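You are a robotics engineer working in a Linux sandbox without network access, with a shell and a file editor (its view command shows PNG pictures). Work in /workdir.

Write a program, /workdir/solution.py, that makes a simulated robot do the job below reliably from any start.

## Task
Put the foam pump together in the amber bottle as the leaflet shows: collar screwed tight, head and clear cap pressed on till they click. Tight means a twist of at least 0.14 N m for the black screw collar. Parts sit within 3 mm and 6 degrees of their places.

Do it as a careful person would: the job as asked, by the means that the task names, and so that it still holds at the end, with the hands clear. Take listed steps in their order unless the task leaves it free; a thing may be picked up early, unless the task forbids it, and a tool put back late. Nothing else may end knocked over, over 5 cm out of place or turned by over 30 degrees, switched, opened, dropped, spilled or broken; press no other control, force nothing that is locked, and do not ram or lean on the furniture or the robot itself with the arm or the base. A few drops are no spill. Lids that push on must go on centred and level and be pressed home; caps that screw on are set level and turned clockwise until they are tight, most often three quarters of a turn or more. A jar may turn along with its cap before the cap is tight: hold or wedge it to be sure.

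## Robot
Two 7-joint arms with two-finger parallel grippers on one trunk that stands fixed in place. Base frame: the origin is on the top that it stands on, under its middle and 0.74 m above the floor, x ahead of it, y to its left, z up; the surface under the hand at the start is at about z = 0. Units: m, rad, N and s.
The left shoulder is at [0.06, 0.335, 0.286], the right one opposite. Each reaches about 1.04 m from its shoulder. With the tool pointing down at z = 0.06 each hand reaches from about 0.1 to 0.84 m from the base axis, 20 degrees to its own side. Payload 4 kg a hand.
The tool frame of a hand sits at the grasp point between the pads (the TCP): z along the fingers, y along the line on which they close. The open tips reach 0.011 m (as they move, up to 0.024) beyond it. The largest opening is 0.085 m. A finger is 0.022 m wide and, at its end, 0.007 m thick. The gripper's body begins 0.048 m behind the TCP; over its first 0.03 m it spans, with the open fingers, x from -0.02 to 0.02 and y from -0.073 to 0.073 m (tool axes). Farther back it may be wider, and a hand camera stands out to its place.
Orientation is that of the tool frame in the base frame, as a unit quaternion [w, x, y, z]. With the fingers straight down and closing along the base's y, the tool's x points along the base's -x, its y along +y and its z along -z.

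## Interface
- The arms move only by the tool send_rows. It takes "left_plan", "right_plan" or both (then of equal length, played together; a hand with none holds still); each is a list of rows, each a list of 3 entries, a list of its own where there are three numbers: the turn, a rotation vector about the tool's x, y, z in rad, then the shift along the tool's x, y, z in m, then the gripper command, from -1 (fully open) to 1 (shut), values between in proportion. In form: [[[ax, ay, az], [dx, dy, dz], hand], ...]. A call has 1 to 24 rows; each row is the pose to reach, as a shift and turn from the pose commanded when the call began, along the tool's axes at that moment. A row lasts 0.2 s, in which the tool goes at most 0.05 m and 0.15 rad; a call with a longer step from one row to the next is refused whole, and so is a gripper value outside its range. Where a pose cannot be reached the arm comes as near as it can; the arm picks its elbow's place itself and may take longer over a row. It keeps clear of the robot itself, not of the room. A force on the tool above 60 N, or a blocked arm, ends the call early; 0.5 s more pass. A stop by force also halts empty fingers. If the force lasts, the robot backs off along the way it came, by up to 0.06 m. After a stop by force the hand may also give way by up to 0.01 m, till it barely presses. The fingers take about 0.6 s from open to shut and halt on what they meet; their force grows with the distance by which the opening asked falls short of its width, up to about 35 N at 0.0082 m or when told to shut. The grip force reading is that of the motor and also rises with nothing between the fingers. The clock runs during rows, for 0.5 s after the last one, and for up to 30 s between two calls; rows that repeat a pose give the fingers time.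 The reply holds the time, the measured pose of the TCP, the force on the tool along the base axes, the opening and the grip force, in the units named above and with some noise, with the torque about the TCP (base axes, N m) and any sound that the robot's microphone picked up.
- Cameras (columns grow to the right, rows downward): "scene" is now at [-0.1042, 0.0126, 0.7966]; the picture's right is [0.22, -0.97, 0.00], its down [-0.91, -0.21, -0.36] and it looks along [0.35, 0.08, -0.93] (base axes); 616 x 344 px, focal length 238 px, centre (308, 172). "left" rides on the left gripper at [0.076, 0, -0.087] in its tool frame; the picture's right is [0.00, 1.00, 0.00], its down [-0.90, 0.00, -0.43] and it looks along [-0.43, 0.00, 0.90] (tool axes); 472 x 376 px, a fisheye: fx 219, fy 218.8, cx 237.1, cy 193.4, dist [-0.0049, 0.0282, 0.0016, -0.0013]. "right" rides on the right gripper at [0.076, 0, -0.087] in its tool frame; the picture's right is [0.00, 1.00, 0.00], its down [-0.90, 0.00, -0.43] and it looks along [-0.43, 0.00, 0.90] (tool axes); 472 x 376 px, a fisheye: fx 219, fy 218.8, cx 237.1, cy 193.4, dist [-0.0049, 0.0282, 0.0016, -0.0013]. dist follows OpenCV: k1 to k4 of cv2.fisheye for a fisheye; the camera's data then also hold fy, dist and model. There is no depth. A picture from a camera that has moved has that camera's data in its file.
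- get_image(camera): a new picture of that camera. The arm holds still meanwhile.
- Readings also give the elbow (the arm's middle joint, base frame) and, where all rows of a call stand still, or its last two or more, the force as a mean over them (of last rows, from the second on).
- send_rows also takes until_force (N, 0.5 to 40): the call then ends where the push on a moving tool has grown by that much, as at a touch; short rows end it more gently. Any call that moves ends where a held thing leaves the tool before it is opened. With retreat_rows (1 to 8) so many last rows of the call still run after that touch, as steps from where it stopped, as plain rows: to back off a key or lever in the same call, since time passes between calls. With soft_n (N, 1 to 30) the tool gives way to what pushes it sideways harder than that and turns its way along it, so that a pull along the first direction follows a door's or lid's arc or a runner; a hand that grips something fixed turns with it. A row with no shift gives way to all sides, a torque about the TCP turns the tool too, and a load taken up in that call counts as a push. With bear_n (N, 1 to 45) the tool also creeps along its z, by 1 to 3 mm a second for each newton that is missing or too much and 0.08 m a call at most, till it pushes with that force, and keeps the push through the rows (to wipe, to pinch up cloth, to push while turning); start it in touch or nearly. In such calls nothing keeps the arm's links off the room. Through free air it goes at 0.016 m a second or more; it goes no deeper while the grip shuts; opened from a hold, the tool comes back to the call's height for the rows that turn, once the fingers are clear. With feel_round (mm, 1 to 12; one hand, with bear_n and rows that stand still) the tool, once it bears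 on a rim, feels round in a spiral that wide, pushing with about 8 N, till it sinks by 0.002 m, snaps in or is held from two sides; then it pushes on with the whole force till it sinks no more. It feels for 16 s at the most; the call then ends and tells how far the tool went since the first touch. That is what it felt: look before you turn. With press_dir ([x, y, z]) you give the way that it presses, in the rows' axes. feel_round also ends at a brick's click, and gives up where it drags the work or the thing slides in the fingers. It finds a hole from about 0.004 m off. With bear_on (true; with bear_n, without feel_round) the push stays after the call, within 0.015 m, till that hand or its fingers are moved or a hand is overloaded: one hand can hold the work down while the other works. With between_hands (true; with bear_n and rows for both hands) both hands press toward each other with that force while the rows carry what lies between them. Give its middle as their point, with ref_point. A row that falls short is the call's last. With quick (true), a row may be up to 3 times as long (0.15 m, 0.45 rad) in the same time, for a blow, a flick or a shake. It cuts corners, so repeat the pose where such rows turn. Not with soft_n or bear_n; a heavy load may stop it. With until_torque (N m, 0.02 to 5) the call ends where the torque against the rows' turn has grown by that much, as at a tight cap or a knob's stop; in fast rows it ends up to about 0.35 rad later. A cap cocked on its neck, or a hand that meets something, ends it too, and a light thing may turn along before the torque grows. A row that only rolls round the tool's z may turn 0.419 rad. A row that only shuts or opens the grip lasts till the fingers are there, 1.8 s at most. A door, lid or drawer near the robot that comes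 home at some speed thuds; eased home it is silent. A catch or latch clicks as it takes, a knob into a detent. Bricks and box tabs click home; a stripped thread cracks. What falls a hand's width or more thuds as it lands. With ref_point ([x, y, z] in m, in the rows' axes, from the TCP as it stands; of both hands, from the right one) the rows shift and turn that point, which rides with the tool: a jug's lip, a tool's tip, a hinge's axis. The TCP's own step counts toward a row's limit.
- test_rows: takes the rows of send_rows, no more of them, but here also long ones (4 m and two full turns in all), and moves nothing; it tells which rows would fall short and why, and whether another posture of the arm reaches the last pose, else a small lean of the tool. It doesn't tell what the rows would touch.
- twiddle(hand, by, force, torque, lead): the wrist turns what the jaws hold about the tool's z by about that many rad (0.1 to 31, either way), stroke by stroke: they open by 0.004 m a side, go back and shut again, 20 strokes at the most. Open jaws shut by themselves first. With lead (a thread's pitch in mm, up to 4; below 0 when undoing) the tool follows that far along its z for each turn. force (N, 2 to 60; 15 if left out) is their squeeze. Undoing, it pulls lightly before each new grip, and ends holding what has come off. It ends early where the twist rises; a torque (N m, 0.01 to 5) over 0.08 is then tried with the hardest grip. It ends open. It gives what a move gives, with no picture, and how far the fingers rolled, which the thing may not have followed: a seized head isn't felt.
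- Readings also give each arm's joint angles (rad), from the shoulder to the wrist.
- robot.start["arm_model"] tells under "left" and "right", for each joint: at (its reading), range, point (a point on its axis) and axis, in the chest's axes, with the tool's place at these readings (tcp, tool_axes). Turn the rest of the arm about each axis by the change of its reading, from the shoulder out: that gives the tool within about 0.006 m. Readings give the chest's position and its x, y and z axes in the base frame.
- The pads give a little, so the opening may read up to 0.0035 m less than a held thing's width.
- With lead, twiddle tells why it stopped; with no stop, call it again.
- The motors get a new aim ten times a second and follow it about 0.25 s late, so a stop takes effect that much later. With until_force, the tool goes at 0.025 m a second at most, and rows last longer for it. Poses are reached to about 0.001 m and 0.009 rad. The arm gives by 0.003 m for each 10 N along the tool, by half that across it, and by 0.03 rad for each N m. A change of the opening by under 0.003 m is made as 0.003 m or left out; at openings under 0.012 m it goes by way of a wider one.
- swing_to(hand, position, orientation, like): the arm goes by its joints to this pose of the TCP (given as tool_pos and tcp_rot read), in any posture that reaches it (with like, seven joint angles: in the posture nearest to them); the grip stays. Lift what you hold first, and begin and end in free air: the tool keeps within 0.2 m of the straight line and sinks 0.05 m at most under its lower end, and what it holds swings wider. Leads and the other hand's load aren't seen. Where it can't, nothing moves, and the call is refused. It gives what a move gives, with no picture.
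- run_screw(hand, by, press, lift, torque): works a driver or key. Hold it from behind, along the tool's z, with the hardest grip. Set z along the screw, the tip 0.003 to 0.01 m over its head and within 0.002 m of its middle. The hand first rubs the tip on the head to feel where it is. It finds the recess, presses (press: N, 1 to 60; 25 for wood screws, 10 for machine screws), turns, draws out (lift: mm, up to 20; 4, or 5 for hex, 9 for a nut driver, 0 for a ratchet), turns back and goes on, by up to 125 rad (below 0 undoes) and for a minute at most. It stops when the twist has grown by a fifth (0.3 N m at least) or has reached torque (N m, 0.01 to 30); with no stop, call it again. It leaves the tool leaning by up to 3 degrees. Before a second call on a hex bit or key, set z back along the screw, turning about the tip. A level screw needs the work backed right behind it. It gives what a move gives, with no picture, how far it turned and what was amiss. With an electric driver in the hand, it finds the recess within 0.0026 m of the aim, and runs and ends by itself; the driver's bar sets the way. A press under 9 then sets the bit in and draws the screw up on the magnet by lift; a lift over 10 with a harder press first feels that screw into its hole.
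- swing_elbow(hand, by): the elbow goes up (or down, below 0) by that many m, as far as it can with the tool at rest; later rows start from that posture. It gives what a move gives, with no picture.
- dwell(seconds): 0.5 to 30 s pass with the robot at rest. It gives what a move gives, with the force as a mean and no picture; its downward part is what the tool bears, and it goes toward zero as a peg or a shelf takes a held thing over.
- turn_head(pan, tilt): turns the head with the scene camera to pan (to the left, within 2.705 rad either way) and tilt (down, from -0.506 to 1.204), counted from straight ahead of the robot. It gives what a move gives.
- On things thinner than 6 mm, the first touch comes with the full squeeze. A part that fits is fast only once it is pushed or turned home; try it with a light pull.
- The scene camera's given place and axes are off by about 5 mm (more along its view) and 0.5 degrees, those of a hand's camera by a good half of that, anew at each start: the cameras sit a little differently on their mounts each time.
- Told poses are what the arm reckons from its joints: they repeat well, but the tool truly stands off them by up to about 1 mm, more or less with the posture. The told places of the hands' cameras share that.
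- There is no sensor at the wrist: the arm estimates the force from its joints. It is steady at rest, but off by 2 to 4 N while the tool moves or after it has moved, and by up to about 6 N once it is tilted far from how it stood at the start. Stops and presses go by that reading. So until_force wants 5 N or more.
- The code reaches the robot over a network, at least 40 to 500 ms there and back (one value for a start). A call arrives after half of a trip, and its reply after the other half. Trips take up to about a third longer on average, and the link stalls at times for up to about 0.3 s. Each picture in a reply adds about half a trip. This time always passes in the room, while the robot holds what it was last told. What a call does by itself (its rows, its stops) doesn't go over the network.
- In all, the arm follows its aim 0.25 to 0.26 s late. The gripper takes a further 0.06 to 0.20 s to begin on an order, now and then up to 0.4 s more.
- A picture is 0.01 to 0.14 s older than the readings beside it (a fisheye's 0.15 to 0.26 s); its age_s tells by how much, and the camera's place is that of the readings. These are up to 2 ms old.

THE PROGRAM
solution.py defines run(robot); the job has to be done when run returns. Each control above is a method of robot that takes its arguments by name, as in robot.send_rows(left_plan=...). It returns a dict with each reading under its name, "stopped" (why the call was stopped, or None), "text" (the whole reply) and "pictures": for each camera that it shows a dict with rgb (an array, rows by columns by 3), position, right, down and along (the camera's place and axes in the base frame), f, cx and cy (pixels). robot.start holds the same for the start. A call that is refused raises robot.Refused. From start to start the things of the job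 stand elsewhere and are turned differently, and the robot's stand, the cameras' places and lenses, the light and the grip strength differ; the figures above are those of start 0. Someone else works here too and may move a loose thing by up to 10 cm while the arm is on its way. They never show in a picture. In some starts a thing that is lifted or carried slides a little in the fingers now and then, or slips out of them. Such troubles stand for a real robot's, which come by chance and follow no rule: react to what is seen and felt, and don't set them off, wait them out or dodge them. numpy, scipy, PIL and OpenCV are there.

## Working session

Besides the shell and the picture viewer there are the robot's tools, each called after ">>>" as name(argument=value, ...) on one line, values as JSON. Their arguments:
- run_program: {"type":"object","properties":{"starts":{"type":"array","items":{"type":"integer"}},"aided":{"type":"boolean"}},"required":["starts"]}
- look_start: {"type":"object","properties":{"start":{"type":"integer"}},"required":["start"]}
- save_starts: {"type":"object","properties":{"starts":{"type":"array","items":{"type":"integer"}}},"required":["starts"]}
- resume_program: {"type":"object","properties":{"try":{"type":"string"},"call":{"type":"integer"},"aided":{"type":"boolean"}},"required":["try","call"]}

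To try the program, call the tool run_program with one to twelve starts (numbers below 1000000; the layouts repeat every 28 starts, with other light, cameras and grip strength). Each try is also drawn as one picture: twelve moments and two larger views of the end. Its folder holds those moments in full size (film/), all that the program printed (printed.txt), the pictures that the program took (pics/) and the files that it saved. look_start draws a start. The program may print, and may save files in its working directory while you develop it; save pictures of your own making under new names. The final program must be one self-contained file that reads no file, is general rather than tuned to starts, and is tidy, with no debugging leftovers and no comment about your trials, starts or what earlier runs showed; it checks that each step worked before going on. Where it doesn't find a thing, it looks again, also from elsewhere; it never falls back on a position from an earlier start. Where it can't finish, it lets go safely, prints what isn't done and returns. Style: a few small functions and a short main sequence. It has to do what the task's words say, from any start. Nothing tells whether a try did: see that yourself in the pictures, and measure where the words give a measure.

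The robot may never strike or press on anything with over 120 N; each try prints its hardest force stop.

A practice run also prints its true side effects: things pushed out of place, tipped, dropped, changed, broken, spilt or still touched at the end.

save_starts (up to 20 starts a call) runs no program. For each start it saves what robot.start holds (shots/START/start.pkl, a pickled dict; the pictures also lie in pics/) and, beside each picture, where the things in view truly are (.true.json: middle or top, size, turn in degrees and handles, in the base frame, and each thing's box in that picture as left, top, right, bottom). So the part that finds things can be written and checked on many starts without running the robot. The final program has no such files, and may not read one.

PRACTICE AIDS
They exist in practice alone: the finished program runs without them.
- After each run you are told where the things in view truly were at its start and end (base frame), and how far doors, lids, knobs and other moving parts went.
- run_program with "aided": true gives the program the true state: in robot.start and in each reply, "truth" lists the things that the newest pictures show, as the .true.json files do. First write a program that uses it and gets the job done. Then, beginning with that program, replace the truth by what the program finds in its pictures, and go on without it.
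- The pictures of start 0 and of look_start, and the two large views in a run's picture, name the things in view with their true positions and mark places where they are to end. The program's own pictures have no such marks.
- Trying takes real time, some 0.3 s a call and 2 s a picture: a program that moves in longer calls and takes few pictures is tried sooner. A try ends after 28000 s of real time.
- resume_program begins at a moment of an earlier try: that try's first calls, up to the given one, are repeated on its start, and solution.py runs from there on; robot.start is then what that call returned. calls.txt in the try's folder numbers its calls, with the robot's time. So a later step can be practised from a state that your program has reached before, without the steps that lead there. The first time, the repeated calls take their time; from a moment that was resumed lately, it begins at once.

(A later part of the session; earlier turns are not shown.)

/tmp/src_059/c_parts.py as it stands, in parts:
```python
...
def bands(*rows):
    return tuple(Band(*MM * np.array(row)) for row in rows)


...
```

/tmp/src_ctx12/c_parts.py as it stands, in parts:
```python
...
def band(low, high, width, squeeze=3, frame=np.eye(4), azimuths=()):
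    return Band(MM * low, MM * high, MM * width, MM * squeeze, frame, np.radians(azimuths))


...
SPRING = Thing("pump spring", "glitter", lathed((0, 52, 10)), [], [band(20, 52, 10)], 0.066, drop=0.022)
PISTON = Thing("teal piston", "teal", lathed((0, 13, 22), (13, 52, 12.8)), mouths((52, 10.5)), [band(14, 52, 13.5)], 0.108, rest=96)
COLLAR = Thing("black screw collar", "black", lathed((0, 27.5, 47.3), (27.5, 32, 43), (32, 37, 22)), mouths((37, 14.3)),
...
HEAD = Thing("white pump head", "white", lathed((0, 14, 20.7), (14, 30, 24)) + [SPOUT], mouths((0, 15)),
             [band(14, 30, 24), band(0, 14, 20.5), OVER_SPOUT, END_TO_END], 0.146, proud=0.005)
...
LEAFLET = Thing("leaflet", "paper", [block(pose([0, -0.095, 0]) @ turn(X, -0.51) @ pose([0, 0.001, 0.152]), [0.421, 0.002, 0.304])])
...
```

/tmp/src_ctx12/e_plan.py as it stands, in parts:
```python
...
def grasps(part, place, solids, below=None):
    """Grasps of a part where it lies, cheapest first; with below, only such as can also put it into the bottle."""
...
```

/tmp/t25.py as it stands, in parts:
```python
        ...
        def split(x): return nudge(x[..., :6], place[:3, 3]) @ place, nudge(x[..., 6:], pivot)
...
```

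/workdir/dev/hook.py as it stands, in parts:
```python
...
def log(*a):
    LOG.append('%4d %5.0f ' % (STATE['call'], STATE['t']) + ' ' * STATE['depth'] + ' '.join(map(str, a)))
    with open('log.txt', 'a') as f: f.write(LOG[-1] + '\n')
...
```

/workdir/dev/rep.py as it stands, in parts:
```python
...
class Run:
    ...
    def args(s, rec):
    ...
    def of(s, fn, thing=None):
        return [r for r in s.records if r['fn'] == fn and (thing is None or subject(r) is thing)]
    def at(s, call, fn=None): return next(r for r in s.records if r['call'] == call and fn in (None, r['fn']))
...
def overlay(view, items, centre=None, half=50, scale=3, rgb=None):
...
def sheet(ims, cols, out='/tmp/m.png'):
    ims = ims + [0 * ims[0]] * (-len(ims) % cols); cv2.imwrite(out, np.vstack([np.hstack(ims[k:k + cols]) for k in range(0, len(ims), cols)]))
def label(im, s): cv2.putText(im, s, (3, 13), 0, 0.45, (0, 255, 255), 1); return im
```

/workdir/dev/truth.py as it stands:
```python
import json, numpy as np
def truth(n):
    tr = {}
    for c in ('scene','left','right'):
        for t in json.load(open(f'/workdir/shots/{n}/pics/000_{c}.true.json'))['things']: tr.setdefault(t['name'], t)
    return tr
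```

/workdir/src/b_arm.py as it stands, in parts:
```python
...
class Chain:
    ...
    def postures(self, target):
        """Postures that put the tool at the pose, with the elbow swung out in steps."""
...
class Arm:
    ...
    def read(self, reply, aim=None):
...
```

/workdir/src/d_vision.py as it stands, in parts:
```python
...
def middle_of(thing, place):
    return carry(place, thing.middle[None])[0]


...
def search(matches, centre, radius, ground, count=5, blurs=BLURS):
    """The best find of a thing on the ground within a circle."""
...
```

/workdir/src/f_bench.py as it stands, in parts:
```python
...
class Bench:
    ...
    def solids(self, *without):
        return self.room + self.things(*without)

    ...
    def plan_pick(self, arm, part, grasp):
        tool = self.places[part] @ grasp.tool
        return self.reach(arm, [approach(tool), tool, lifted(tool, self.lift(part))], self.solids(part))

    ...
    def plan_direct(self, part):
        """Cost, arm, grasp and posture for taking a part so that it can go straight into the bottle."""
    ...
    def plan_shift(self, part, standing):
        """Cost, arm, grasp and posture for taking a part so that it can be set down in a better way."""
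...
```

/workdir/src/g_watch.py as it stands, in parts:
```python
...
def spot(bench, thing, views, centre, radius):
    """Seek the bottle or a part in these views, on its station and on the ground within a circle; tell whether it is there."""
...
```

View /tmp/m.png

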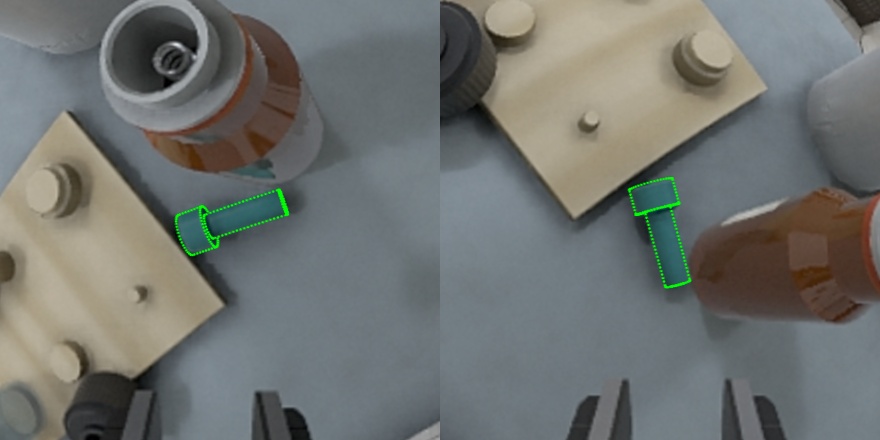

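```bash
cd /workdir; cat dev/plantest.py dev/par.sh; cat /tmp/t29.py; cat dev/ds.py | head -40; cat > /tmp/t39.py <<'EOF'
exec(open('/workdir/dev/rep.py').read())
r = Run('062_start33'); rec = r.of('spot', PISTON)[2]; b, th, views = r.args(rec)[:3]
P = b.places[PISTON]; PISTON.bands.append(band(2, 13, 22))
t0 = time.time(); gs = list(grasps(PISTON, P, b.solids(PISTON))); print(len(gs), time.time() - t0)
for g in gs[:14]:
    T = P @ g.tool
    print('%.1f' % g.cost, 'z', T[:3, 2], 'y', T[:3, 1], T[:3, 3], [bool(b.plan_pick(a, PISTON, g)) for a in b.arms], [len(a.chain.postures(T)) for a in b.arms])
print(b.plan_direct(PISTON), b.plan_shift(PISTON, True), b.plan_shift(PISTON, False))
EOF
python3 /tmp/t39.py
```

```text
import sys, pickle, time, json, glob
sys.path.insert(0,'/workdir/dev')
from truth import truth
exec(''.join(open(f).read() for f in sorted(glob.glob('/workdir/src/[a-f]_*.py')))+open('/workdir/dev/aid.py').read())
class R: pass
def mk(n, heads={}):
    r=R(); r.start=pickle.load(open(f'/workdir/shots/{n}/start.pkl','rb'))
    return true_bench(r, truth(n).values(), heads)
def desc(p, part, bench):
    if not p: return 'NONE'
    c,arm,g,q=p; T=bench.places[part]@g.tool
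    return 'w%.1f ' % (1000 * g.band.width) + '%s c%.1f g%.1f tilt%4.0f vert%3.0f h%3.0f op%2.0f'%(arm.side[0],c,g.cost,np.degrees(np.arctan2(-g.tool[2,0],-g.tool[2,2])),np.degrees(np.arccos(-T[2,2])),1000*(g.tool@[0,0,tip_reach(g.band.width)-.01,1])[2],1000*(g.opening-g.band.width)/2)
if __name__=='__main__':
  for n in map(int,sys.argv[1:]):
    t0=time.time(); b=mk(n)
    print('start',n,[ (np.round(a.chain.forward(b.parking[a][None])[0][0,:3,3],2), np.round(a.clearance(a.q[None],b.solids(),b.other(a).balls(),a.hand()),3)) for a in b.arms], round(time.time()-t0,1))
    for a in b.arms:
        t0=time.time(); so,ot,h=b.solids(),b.other(a).balls(),a.hand()
        path=route(a.chain,a.q,b.parking[a],lambda q:a.clearance(q,so,ot,h),0.025); print('  park',a.side,path and len(path),round(time.time()-t0,1))
        a.q=b.parking[a]; a.tool=a.chain.forward(a.q[None])[0][0]
    for part in PARTS:
        if part in b.places:
            t0=time.time(); p=b.plan_direct(part); s=desc(p,part,b)
            if not p: s+=' | stand '+desc(b.plan_shift(part,True),part,b)+' | lie '+desc(b.plan_shift(part,False),part,b)
            print('  %-20s'%part.name,s,round(time.time()-t0,1)); del b.places[part]
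        b.fitted[part]=part.seat
#!/bin/bash
# dev/par.sh script [starts...]
export OMP_NUM_THREADS=1 OPENBLAS_NUM_THREADS=1; s=$1; shift; a=(${@:-$(seq 0 27)}); e=(); o=()
for i in "${!a[@]}"; do if ((i%2)); then o+=(${a[i]}); else e+=(${a[i]}); fi; done
python3 $s ${e[@]} > /tmp/a.txt & python3 $s ${o[@]} > /tmp/b.txt; wait; sort -s -n -k1,1 /tmp/a.txt /tmp/b.txt
import sys; args = sys.argv[1:]; sys.argv = sys.argv[:1]
exec(open('/workdir/dev/plantest.py').read().split("if __name__")[0])
from ds import dataset
for n in map(int, args):
    T = {}
    for e in dataset(n)['log'][:19]:
        for t in e['truth']:
            if t['centre'][2] < .5: T.setdefault(t['name'], t)
    r=R(); r.start=pickle.load(open(f'/workdir/shots/{n}/start.pkl','rb')); b = true_bench(r, T.values())
    for a in b.arms: a.q=b.parking[a]; a.tool=a.chain.forward(a.q[None])[0][0]
    for part in PARTS[:6]: b.places.pop(part, None); b.fitted[part] = part.seat
    P = b.places[HEAD]
    t0=time.time(); p=b.plan_direct(HEAD); s=desc(p,HEAD,b)
    if not p: s+=' | stand '+desc(b.plan_shift(HEAD,True),HEAD,b)+' | lie '+desc(b.plan_shift(HEAD,False),HEAD,b)
    print(n, np.round(P[:3,3]*1000), 'ax', np.round(P[:3,2],1), s, round(time.time()-t0,1))
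import pickle, glob
def dataset(n):
    return pickle.load(open(sorted(glob.glob(f'/workdir/runs/04[0-3]_start{n}/log.pkl'))[-1],'rb'))
16 0.7283241748809814
1.6 z [-0.058  0.165 -0.985] y [ 0.942  0.334 -0.   ] [ 0.216 -0.247  0.029] [True, False] [21, 0]
1.6 z [-0.142  0.399 -0.906] y [ 0.942  0.334 -0.   ] [ 0.218 -0.251  0.028] [False, False] [0, 0]
1.8 z [-0.058  0.165 -0.985] y [-0.942 -0.334  0.   ] [ 0.216 -0.247  0.029] [True, False] [21, 0]
2.0 z [-0.215  0.607 -0.765] y [ 0.942  0.334 -0.   ] [ 0.219 -0.254  0.028] [False, False] [0, 0]
2.2 z [-0.142  0.399 -0.906] y [-0.942 -0.334  0.   ] [ 0.218 -0.251  0.028] [False, False] [0, 0]
2.3 z [-0.274  0.773 -0.573] y [ 0.942  0.334 -0.   ] [ 0.219 -0.256  0.025] [False, True] [0, 33]
3.0 z [-0.215  0.607 -0.765] y [-0.942 -0.334  0.   ] [ 0.219 -0.254  0.028] [False, False] [0, 0]
3.1 z [-0.295  0.084 -0.952] y [ 0.918  0.302 -0.258] [ 0.222 -0.245  0.032] [True, True] [19, 0]
3.3 z [ 0.069  0.477 -0.876] y [0.903 0.344 0.258] [ 0.213 -0.254  0.033] [False, False] [0, 0]
3.4 z [-0.295  0.084 -0.952] y [-0.918 -0.302  0.258] [ 0.222 -0.245  0.032] [True, True] [21, 0]
3.6 z [-0.043  0.67  -0.741] y [0.903 0.344 0.258] [ 0.215 -0.259  0.031] [False, False] [0, 0]
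3.6 z [-0.354  0.327 -0.876] y [ 0.918  0.302 -0.258] [ 0.223 -0.248  0.033] [False, True] [0, 11]
3.8 z [-0.153  0.817 -0.556] y [0.903 0.344 0.258] [ 0.216 -0.261  0.029] [False, True] [0, 26]
3.9 z [ 0.069  0.477 -0.876] y [-0.903 -0.344 -0.258] [ 0.213 -0.254  0.033] [False, False] [0, 0]
None None (np.float64(2.8420802784265478), <__main__.Arm object at 0x7f9e461146e0>, Grasp(tool=array([[-0.258, -0.1  ,  0.961, -0.018],
       [ 0.026, -0.995, -0.097,  0.002],
       [ 0.966,  0.   ,  0.259,  0.008],
       [ 0.   ,  0.   ,  0.   ,  1.   ]]), band=Band(low=0.002, high=0.013000000000000001, width=0.022, squeeze=0.003, frame=array([[1., 0., 0., 0.],
       [0., 1., 0., 0.],
       [0., 0., 1., 0.],
       [0., 0., 0., 1.]]), azimuths=array([], dtype=float64)), opening=0.034, cost=np.float64(1.585429949875231)), array([-1.518, -1.26 , -1.933,  0.876, -1.032,  1.669, -2.73 ]))
```

```bash
cd /workdir; cat dev/vis.py; ls /tmp/*.pkl dev/*.pkl; cat dev/tparts.py | head -40
```

```text
import sys, pickle, time, json, glob
sys.path.insert(0,'/workdir/dev')
from ds import dataset
from truth import truth as start_truth
exec(''.join(open(f).read() for f in sorted(glob.glob('/workdir/src/[a-f]_*.py')))+open('/workdir/dev/aid.py').read())
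np.set_printoptions(precision=3,suppress=True,linewidth=170)
class R: pass
class Case:
    def __init__(s,n):
        s.n=n; s.d=dataset(n); s.log=s.d['log']; r=R(); r.start=s.d['start']; s.bench=Bench(r); s.arms=s.bench.arms
        if n in (5,19): s.log=s.log[:19 if n==5 else 20]
        s.truth={}
        for e in s.log:
            for t in e['truth']:
                if t['centre'][2]<.5 and t['name'] in NAMES: s.truth.setdefault(NAMES[t['name']],t)
        s.true={k:true_pose(t) for k,t in s.truth.items()}
        if BOARD not in s.true:
            p=s.true[SEAL]; s.true[BOARD]=pose((p@[0.105,0.04,0,1])[:3]*[1,1,0],p[:3,:3])
        B=abs(s.true[BOARD][1,0])<.9; s.table=block(turn(Z, np.pi / 4) @ pose([0.126, -0.211, 0]) if B else pose([0.336, 0.2, 0]), [0.8, 1.22, 1])
    def pose_arms(s,i):
        e=s.log[i]
        for a,q,t,w in zip(s.arms,e['q'],e['tool'],e['width']): a.q,a.tool,a.width=q,t,w
    def balls(s,i):
        s.pose_arms(i); return np.vstack([a.balls() for a in s.arms])
    def tagged(s,*tags): return [i for i,e in enumerate(s.log) if e['tag'] in tags]
    def view(s,i,error=np.eye(4),balls=True):
        b=s.balls(i); return View(s.log[i]['pic'],b if balls else b[:0],error)
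def overlay(rgb,view,items,centre=None,half=60,scale=4,others=[]):
    rgb=np.asarray(rgb)
    if centre is None: x0,y0,w,h=0,0,rgb.shape[1],rgb.shape[0]
    else:
        u=view.pixels(np.array([centre]))[0]; x0,y0,w,h=int(u[0])-half,int(u[1])-half,2*half,2*half
    M=np.array([[scale,0,-x0*scale],[0,scale,-y0*scale]],float)
    im=cv2.warpAffine(np.ascontiguousarray(rgb[:,:,::-1]),M,(int(w*scale),int(h*scale)),flags=cv2.INTER_CUBIC)
    im=(255*(im/255.)**.8).astype(np.uint8)
    for k,(thing,place) in enumerate(items):
        m=Match(thing,view,others); pts,_,_=m.outline(place,0.)
        if not len(pts): continue
        a,b=np.split(view.pixels(pts,place),2); 
        for u in ((a+b)/2-[x0,y0])*scale: cv2.circle(im,(int(u[0]*16),int(u[1]*16)),12,[(0,255,0),(255,0,255),(0,255,255)][k%3],-1,cv2.LINE_AA,4)
    return im
def sheet(ims,cols,out='/tmp/m.png'):
    ims=ims+[0*ims[0]]*(-len(ims)%cols); cv2.imwrite(out,np.vstack([np.hstack(ims[k:k+cols]) for k in range(0,len(ims),cols)]))
def label(im,s): cv2.putText(im,s,(3,13),0,0.45,(0,255,255),1); return im
def bundle(c,side,idx=None,things=None,verbose=False):
    idx=[i for i,e in enumerate(c.log) if e['cam']==side] if idx is None else idx
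    if len(idx)>10: idx=idx[::len(idx)//10+1]+idx[1:4:2]
    views=[c.view(i) for i in idx]
    others=MAST+ARM_BASES+[s for k,p in c.true.items() if k not in (BOARD,LEAFLET) and c.truth[k]['tilt']<3 for s in moved(p,k.solids)]
    ms=[Match(BOARD,v,others) for v in views]
    place,err=c.true[BOARD],np.eye(4)
    for blur,k in ((3.,1),(1.2,.5),(0.,.2),(0.,.1)):
        rel=[v.frame@inv(err)@inv(v.frame) for v in views]
        outs=[m.outline(r@place,blur) for m,r in zip(ms,rel)]
        def split(x): return nudge(np.c_[x[:,:2],np.zeros((len(x),3)),x[:,2]],place[:3,3])@place, err@nudge(x[:,3:])
        def rate(x):
            P,E=split(x); return sum(m.rate(o,m.view.frame@inv(E)@inv(m.view.frame)@P,blur) for m,o in zip(ms,outs))
        x=climb(rate,k*np.array([.002,.002,.01,.002,.002,.002,.005,.005,.005]),10,120)
        q=rate(x[None])[0]/sum(o[1].sum() for o in outs)
        place,err=[a[0] for a in split(x[None])]
    return place,err,q,len(idx)
def vec(E): return np.r_[E[:3,3]*1000,np.degrees(Rotation.from_matrix(E[:3,:3]).as_rotvec())]
def main_side(c): return max(('left','right'),key=lambda s:sum(e['cam']==s for e in c.log))
import os
CAL={k:v for f in (0,1) if os.path.exists(f'/workdir/dev/calib{f}.pkl') for k,v in pickle.load(open(f'/workdir/dev/calib{f}.pkl','rb')).items()}
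def tune(make,x0,pairs,steps=(1,.5,.25),span=3,fixed=()):
    x=np.array(x0,float)
    def score(x):
        th=make(x); tot=0
        for m,P in pairs:
            m.thing=th; tot+=m.rate(m.outline(P,0.),P[None],0.)[0]
        return tot
    for st in steps:
        for j in range(len(x)):
            if j in fixed: continue
            ds=np.arange(-span,span+1)*st; sc=[score(x+d*np.eye(len(x))[j]) for d in ds]; x[j]+=ds[np.argmax(sc)]
    return x,score(x)/len(pairs),score(np.array(x0,float))/len(pairs)
def pad_error(c,s):
    idx=[i for i,e in enumerate(c.log) if e['cam']==s][:3]
    if not idx: return np.eye(4)
    views=[c.view(i,balls=False) for i in idx]
    for v,i in zip(views,idx): v.frame=inv(c.log[i]['tool'][s=='right'])@v.frame
    f=fit([Match(PADS,v,[]) for v in views],np.eye(4),[.003,.003,.003,0,0,.004],blurs=(3.,3.,1.2,0.))
    return inv(views[0].frame)@inv(f.place)@views[0].frame
def disc(centre,radius,pitch):
    g=np.stack(np.meshgrid(*[np.arange(-radius,radius,pitch)]*2,[0]),-1).reshape(-1,3); return g[norm(g,axis=1)<radius]+np.multiply(centre,[1,1,0])
def yaw_of(P): return np.degrees(np.arctan2(P[1,0],P[0,0]))
def setup(n,tags=('survey',)):
    c=Case(n); pl,E=pickle.load(open(f'/tmp/found{n}.pkl','rb')); pl={NAMES[k]:v for k,v in pl.items()}
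    idx=c.tagged(*tags); views=[c.view(i,E[c.log[i]['cam']]) for i in idx]
    others=MAST[:3]+ARM_BASES+moved(c.true[LEAFLET],EASEL)+moved(pl[BOARD],BOARD.solids); ground=moved(c.table[0],TOP.solids)+moved(pl[BOARD],BOARD.solids)
    return c,pl,views,[c.log[i]['pic']['rgb'] for i in idx],others,ground
/tmp/bear_051_start19.pkl
/tmp/bear_051_start2.pkl
/tmp/bear_051_start24.pkl
/tmp/bear_051_start4.pkl
/tmp/col.pkl
/tmp/found0.pkl
/tmp/found1.pkl
/tmp/found10.pkl
/tmp/found11.pkl
/tmp/found12.pkl
/tmp/found13.pkl
/tmp/found14.pkl
/tmp/found15.pkl
/tmp/found16.pkl
/tmp/found17.pkl
/tmp/found18.pkl
/tmp/found19.pkl
/tmp/found2.pkl
/tmp/found20.pkl
/tmp/found21.pkl
/tmp/found22.pkl
/tmp/found23.pkl
/tmp/found24.pkl
/tmp/found25.pkl
/tmp/found26.pkl
/tmp/found27.pkl
/tmp/found3.pkl
/tmp/found4.pkl
/tmp/found5.pkl
/tmp/found6.pkl
/tmp/found7.pkl
/tmp/found8.pkl
/tmp/found9.pkl
/tmp/rel_051_start19.pkl
/tmp/rel_051_start2.pkl
/tmp/rel_051_start24.pkl
/tmp/rel_051_start4.pkl
dev/calib0.pkl
dev/calib1.pkl
dev/t24.pkl
exec(open('/workdir/dev/vis.py').read())
def centre_of(th,P): return (P@[0.0035*(th is HEAD),0,th.height/2,1])[:3]
def err(c,th,f):
    t=c.truth.get(th)
    if not t: return '%s ?'%th.name
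    d=(centre_of(th,f.place)-t['centre'])*1000; tilt=np.degrees(np.arccos(np.clip(f.place[2,2],-1,1)))
    return '%s %s%4.1f %4.1f %4.1f %3.0f q%.2f'%(th.name.split()[-1][:4],'!!' if norm(d)>4 or abs(tilt-t['tilt'])>8 else '',*d,tilt-t['tilt'],f.quality)
if __name__=='__main__':
  for n in map(int,sys.argv[1:]):
    c=Case(n); t0=time.time(); E={s:pad_error(c,s) for s in ('left','right')}
    views=[c.view(i,E[c.log[i]['cam']]) for i in c.tagged('survey')]; s=f'{n:2d}'
    others=MAST[:3]+ARM_BASES+moved(c.true[LEAFLET],EASEL); places={}
    ms=[Match(BOARD,v,others) for v in views]; start=nudge(np.array([.01,-.008,0,0,0,.02]),c.true[BOARD][:3,3])@c.true[BOARD]
    fs=[fit(ms,start@turn(Z,a),freedom(BOARD,.008,.02),blurs=(3,3,1.2,0)) for a in (0,np.pi)]; s+=' board %.0f/%.0f'%(fs[0].score,fs[1].score)
    board=max(fs,key=lambda f:f.score).place; places[BOARD]=board
    ground=moved(c.table[0],TOP.solids)+moved(board,BOARD.solids); others+=moved(board,BOARD.solids)
    for th in (BOTTLE,COLLAR,PISTON,BARREL,HEAD,CAP):
        ms=[Match(th,v,others) for v in views]
        f=search(ms,board[:3,3],.33,ground,tumbled=th not in (CAP,COLLAR,BOTTLE),count=4)
        if th in STATIONS:
            g=fit(ms,board@pose(MM*np.array(STATIONS[th])),[.001,.001,0,.01,.01,0],blurs=BLURS[1:])
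            if g.score>f.score: f=g
        s+=' | '+err(c,th,f); others+=moved(f.place,th.solids); places[th]=f.place
    pickle.dump(({k.name:v for k,v in places.items()},E),open(f'/tmp/found{n}.pkl','wb'))
    print(s,round(time.time()-t0),flush=True)
```

```bash
cd /workdir; sed -i 's/\[band(14, 52, 13.5)\], 0.108/[band(14, 52, 13.5), band(2, 13, 22)], 0.108/' src/c_parts.py; python3 - <<'EOF'
import glob,re,collections
S=collections.defaultdict(list)
for f in sorted(glob.glob('/workdir/runs/062*/log.txt')):
    surv=True
    for l in open(f):
        if ' add ' in l: surv=False
        m=re.search(r'spot (\w+) -> (\w+) q([-0-9.]+)/(\d+) (\[.*?\]|\?)',l)
        if m:
            ok = m[2]=='True' and m[5]!='?' and max(abs(float(x)) for x in m[5][1:-1].split())<6
            S[m[1],surv].append(('' if ok else 'x' if m[2]=='True' else 'n')+m[3][1:] if float(m[3])>=0 else 'n-')
for k in sorted(S):
    if k[0]!='bottle' or k[1]: print(k, ' '.join(S[k]))
EOF
cat > /tmp/t40.py <<'EOF'
exec(open('/workdir/dev/rep.py').read())
r = Run('062_start28'); ims = []
for call in (297, 325, 362, 423, 463):
    rec = r.at(call, 'spot'); b, th, views, c, rad = r.args(rec); spot(b, th, views, c, rad); P = b.places[HEAD]
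    for v in views: ims.append(label(overlay(v, [(HEAD, P), (LEAFLET, b.places[LEAFLET])], middle_of(HEAD, P), 60, 2), str(call)))
sheet(ims, 4)
EOF
python3 /tmp/t40.py
```

```text
('barrel', False) .36 .49 .41 .32 .40 .29 .42 .43
('barrel', True) .23 .33 .28 .34 .25 .25 .25 .28
('bottle', True) .36 .30 .29 .32 .25 .27 .23 .31
('cap', False) .35 .39 .38 .33 .43 .18
('cap', True) .26 .13 .27 .24 .23 .17 .25 .21
('collar', False) .34 .28 .33 .32 .33 .27 .18
('collar', True) .26 .25 .29 .29 .23 .27 .25 .27
('gauze', False) .17 .32 .28 .31 .24 .25 .24
('gauze', True) .32 .24 .31 .30 .29 .31 .35 .25
('head', False) .28 x.15 n.05 x.18 x.17 n.05 n.00 x.17 x.15 x.07 n- n.00 x.07 n- x.11 n.05 n.06 x.19 x.15 x.15 x.07 .41 .40 .26 .36 .32 .29 .24 .33 .25 .28
('head', True) .11 .15 .16 .13 .19 .15 .20 .11
('piston', False) .37 .38 .38 .39 .38 .38 .31 .38 .35 .38 .36 .41 .40 .35 .37
('piston', True) .36 .36 .38 .39 .26 .40 .35 .39
('seal', False) .47 .45 .47 .46 .50 .48 .50 .55
('seal', True) .44 .37 .42 .47 .43 .43 .43 .41
('spring', False) .36 .32 .38 .30 .34 .39 .27 .34
('spring', True) .25 .34 .41 .34 .35 .38 .30 .26
```

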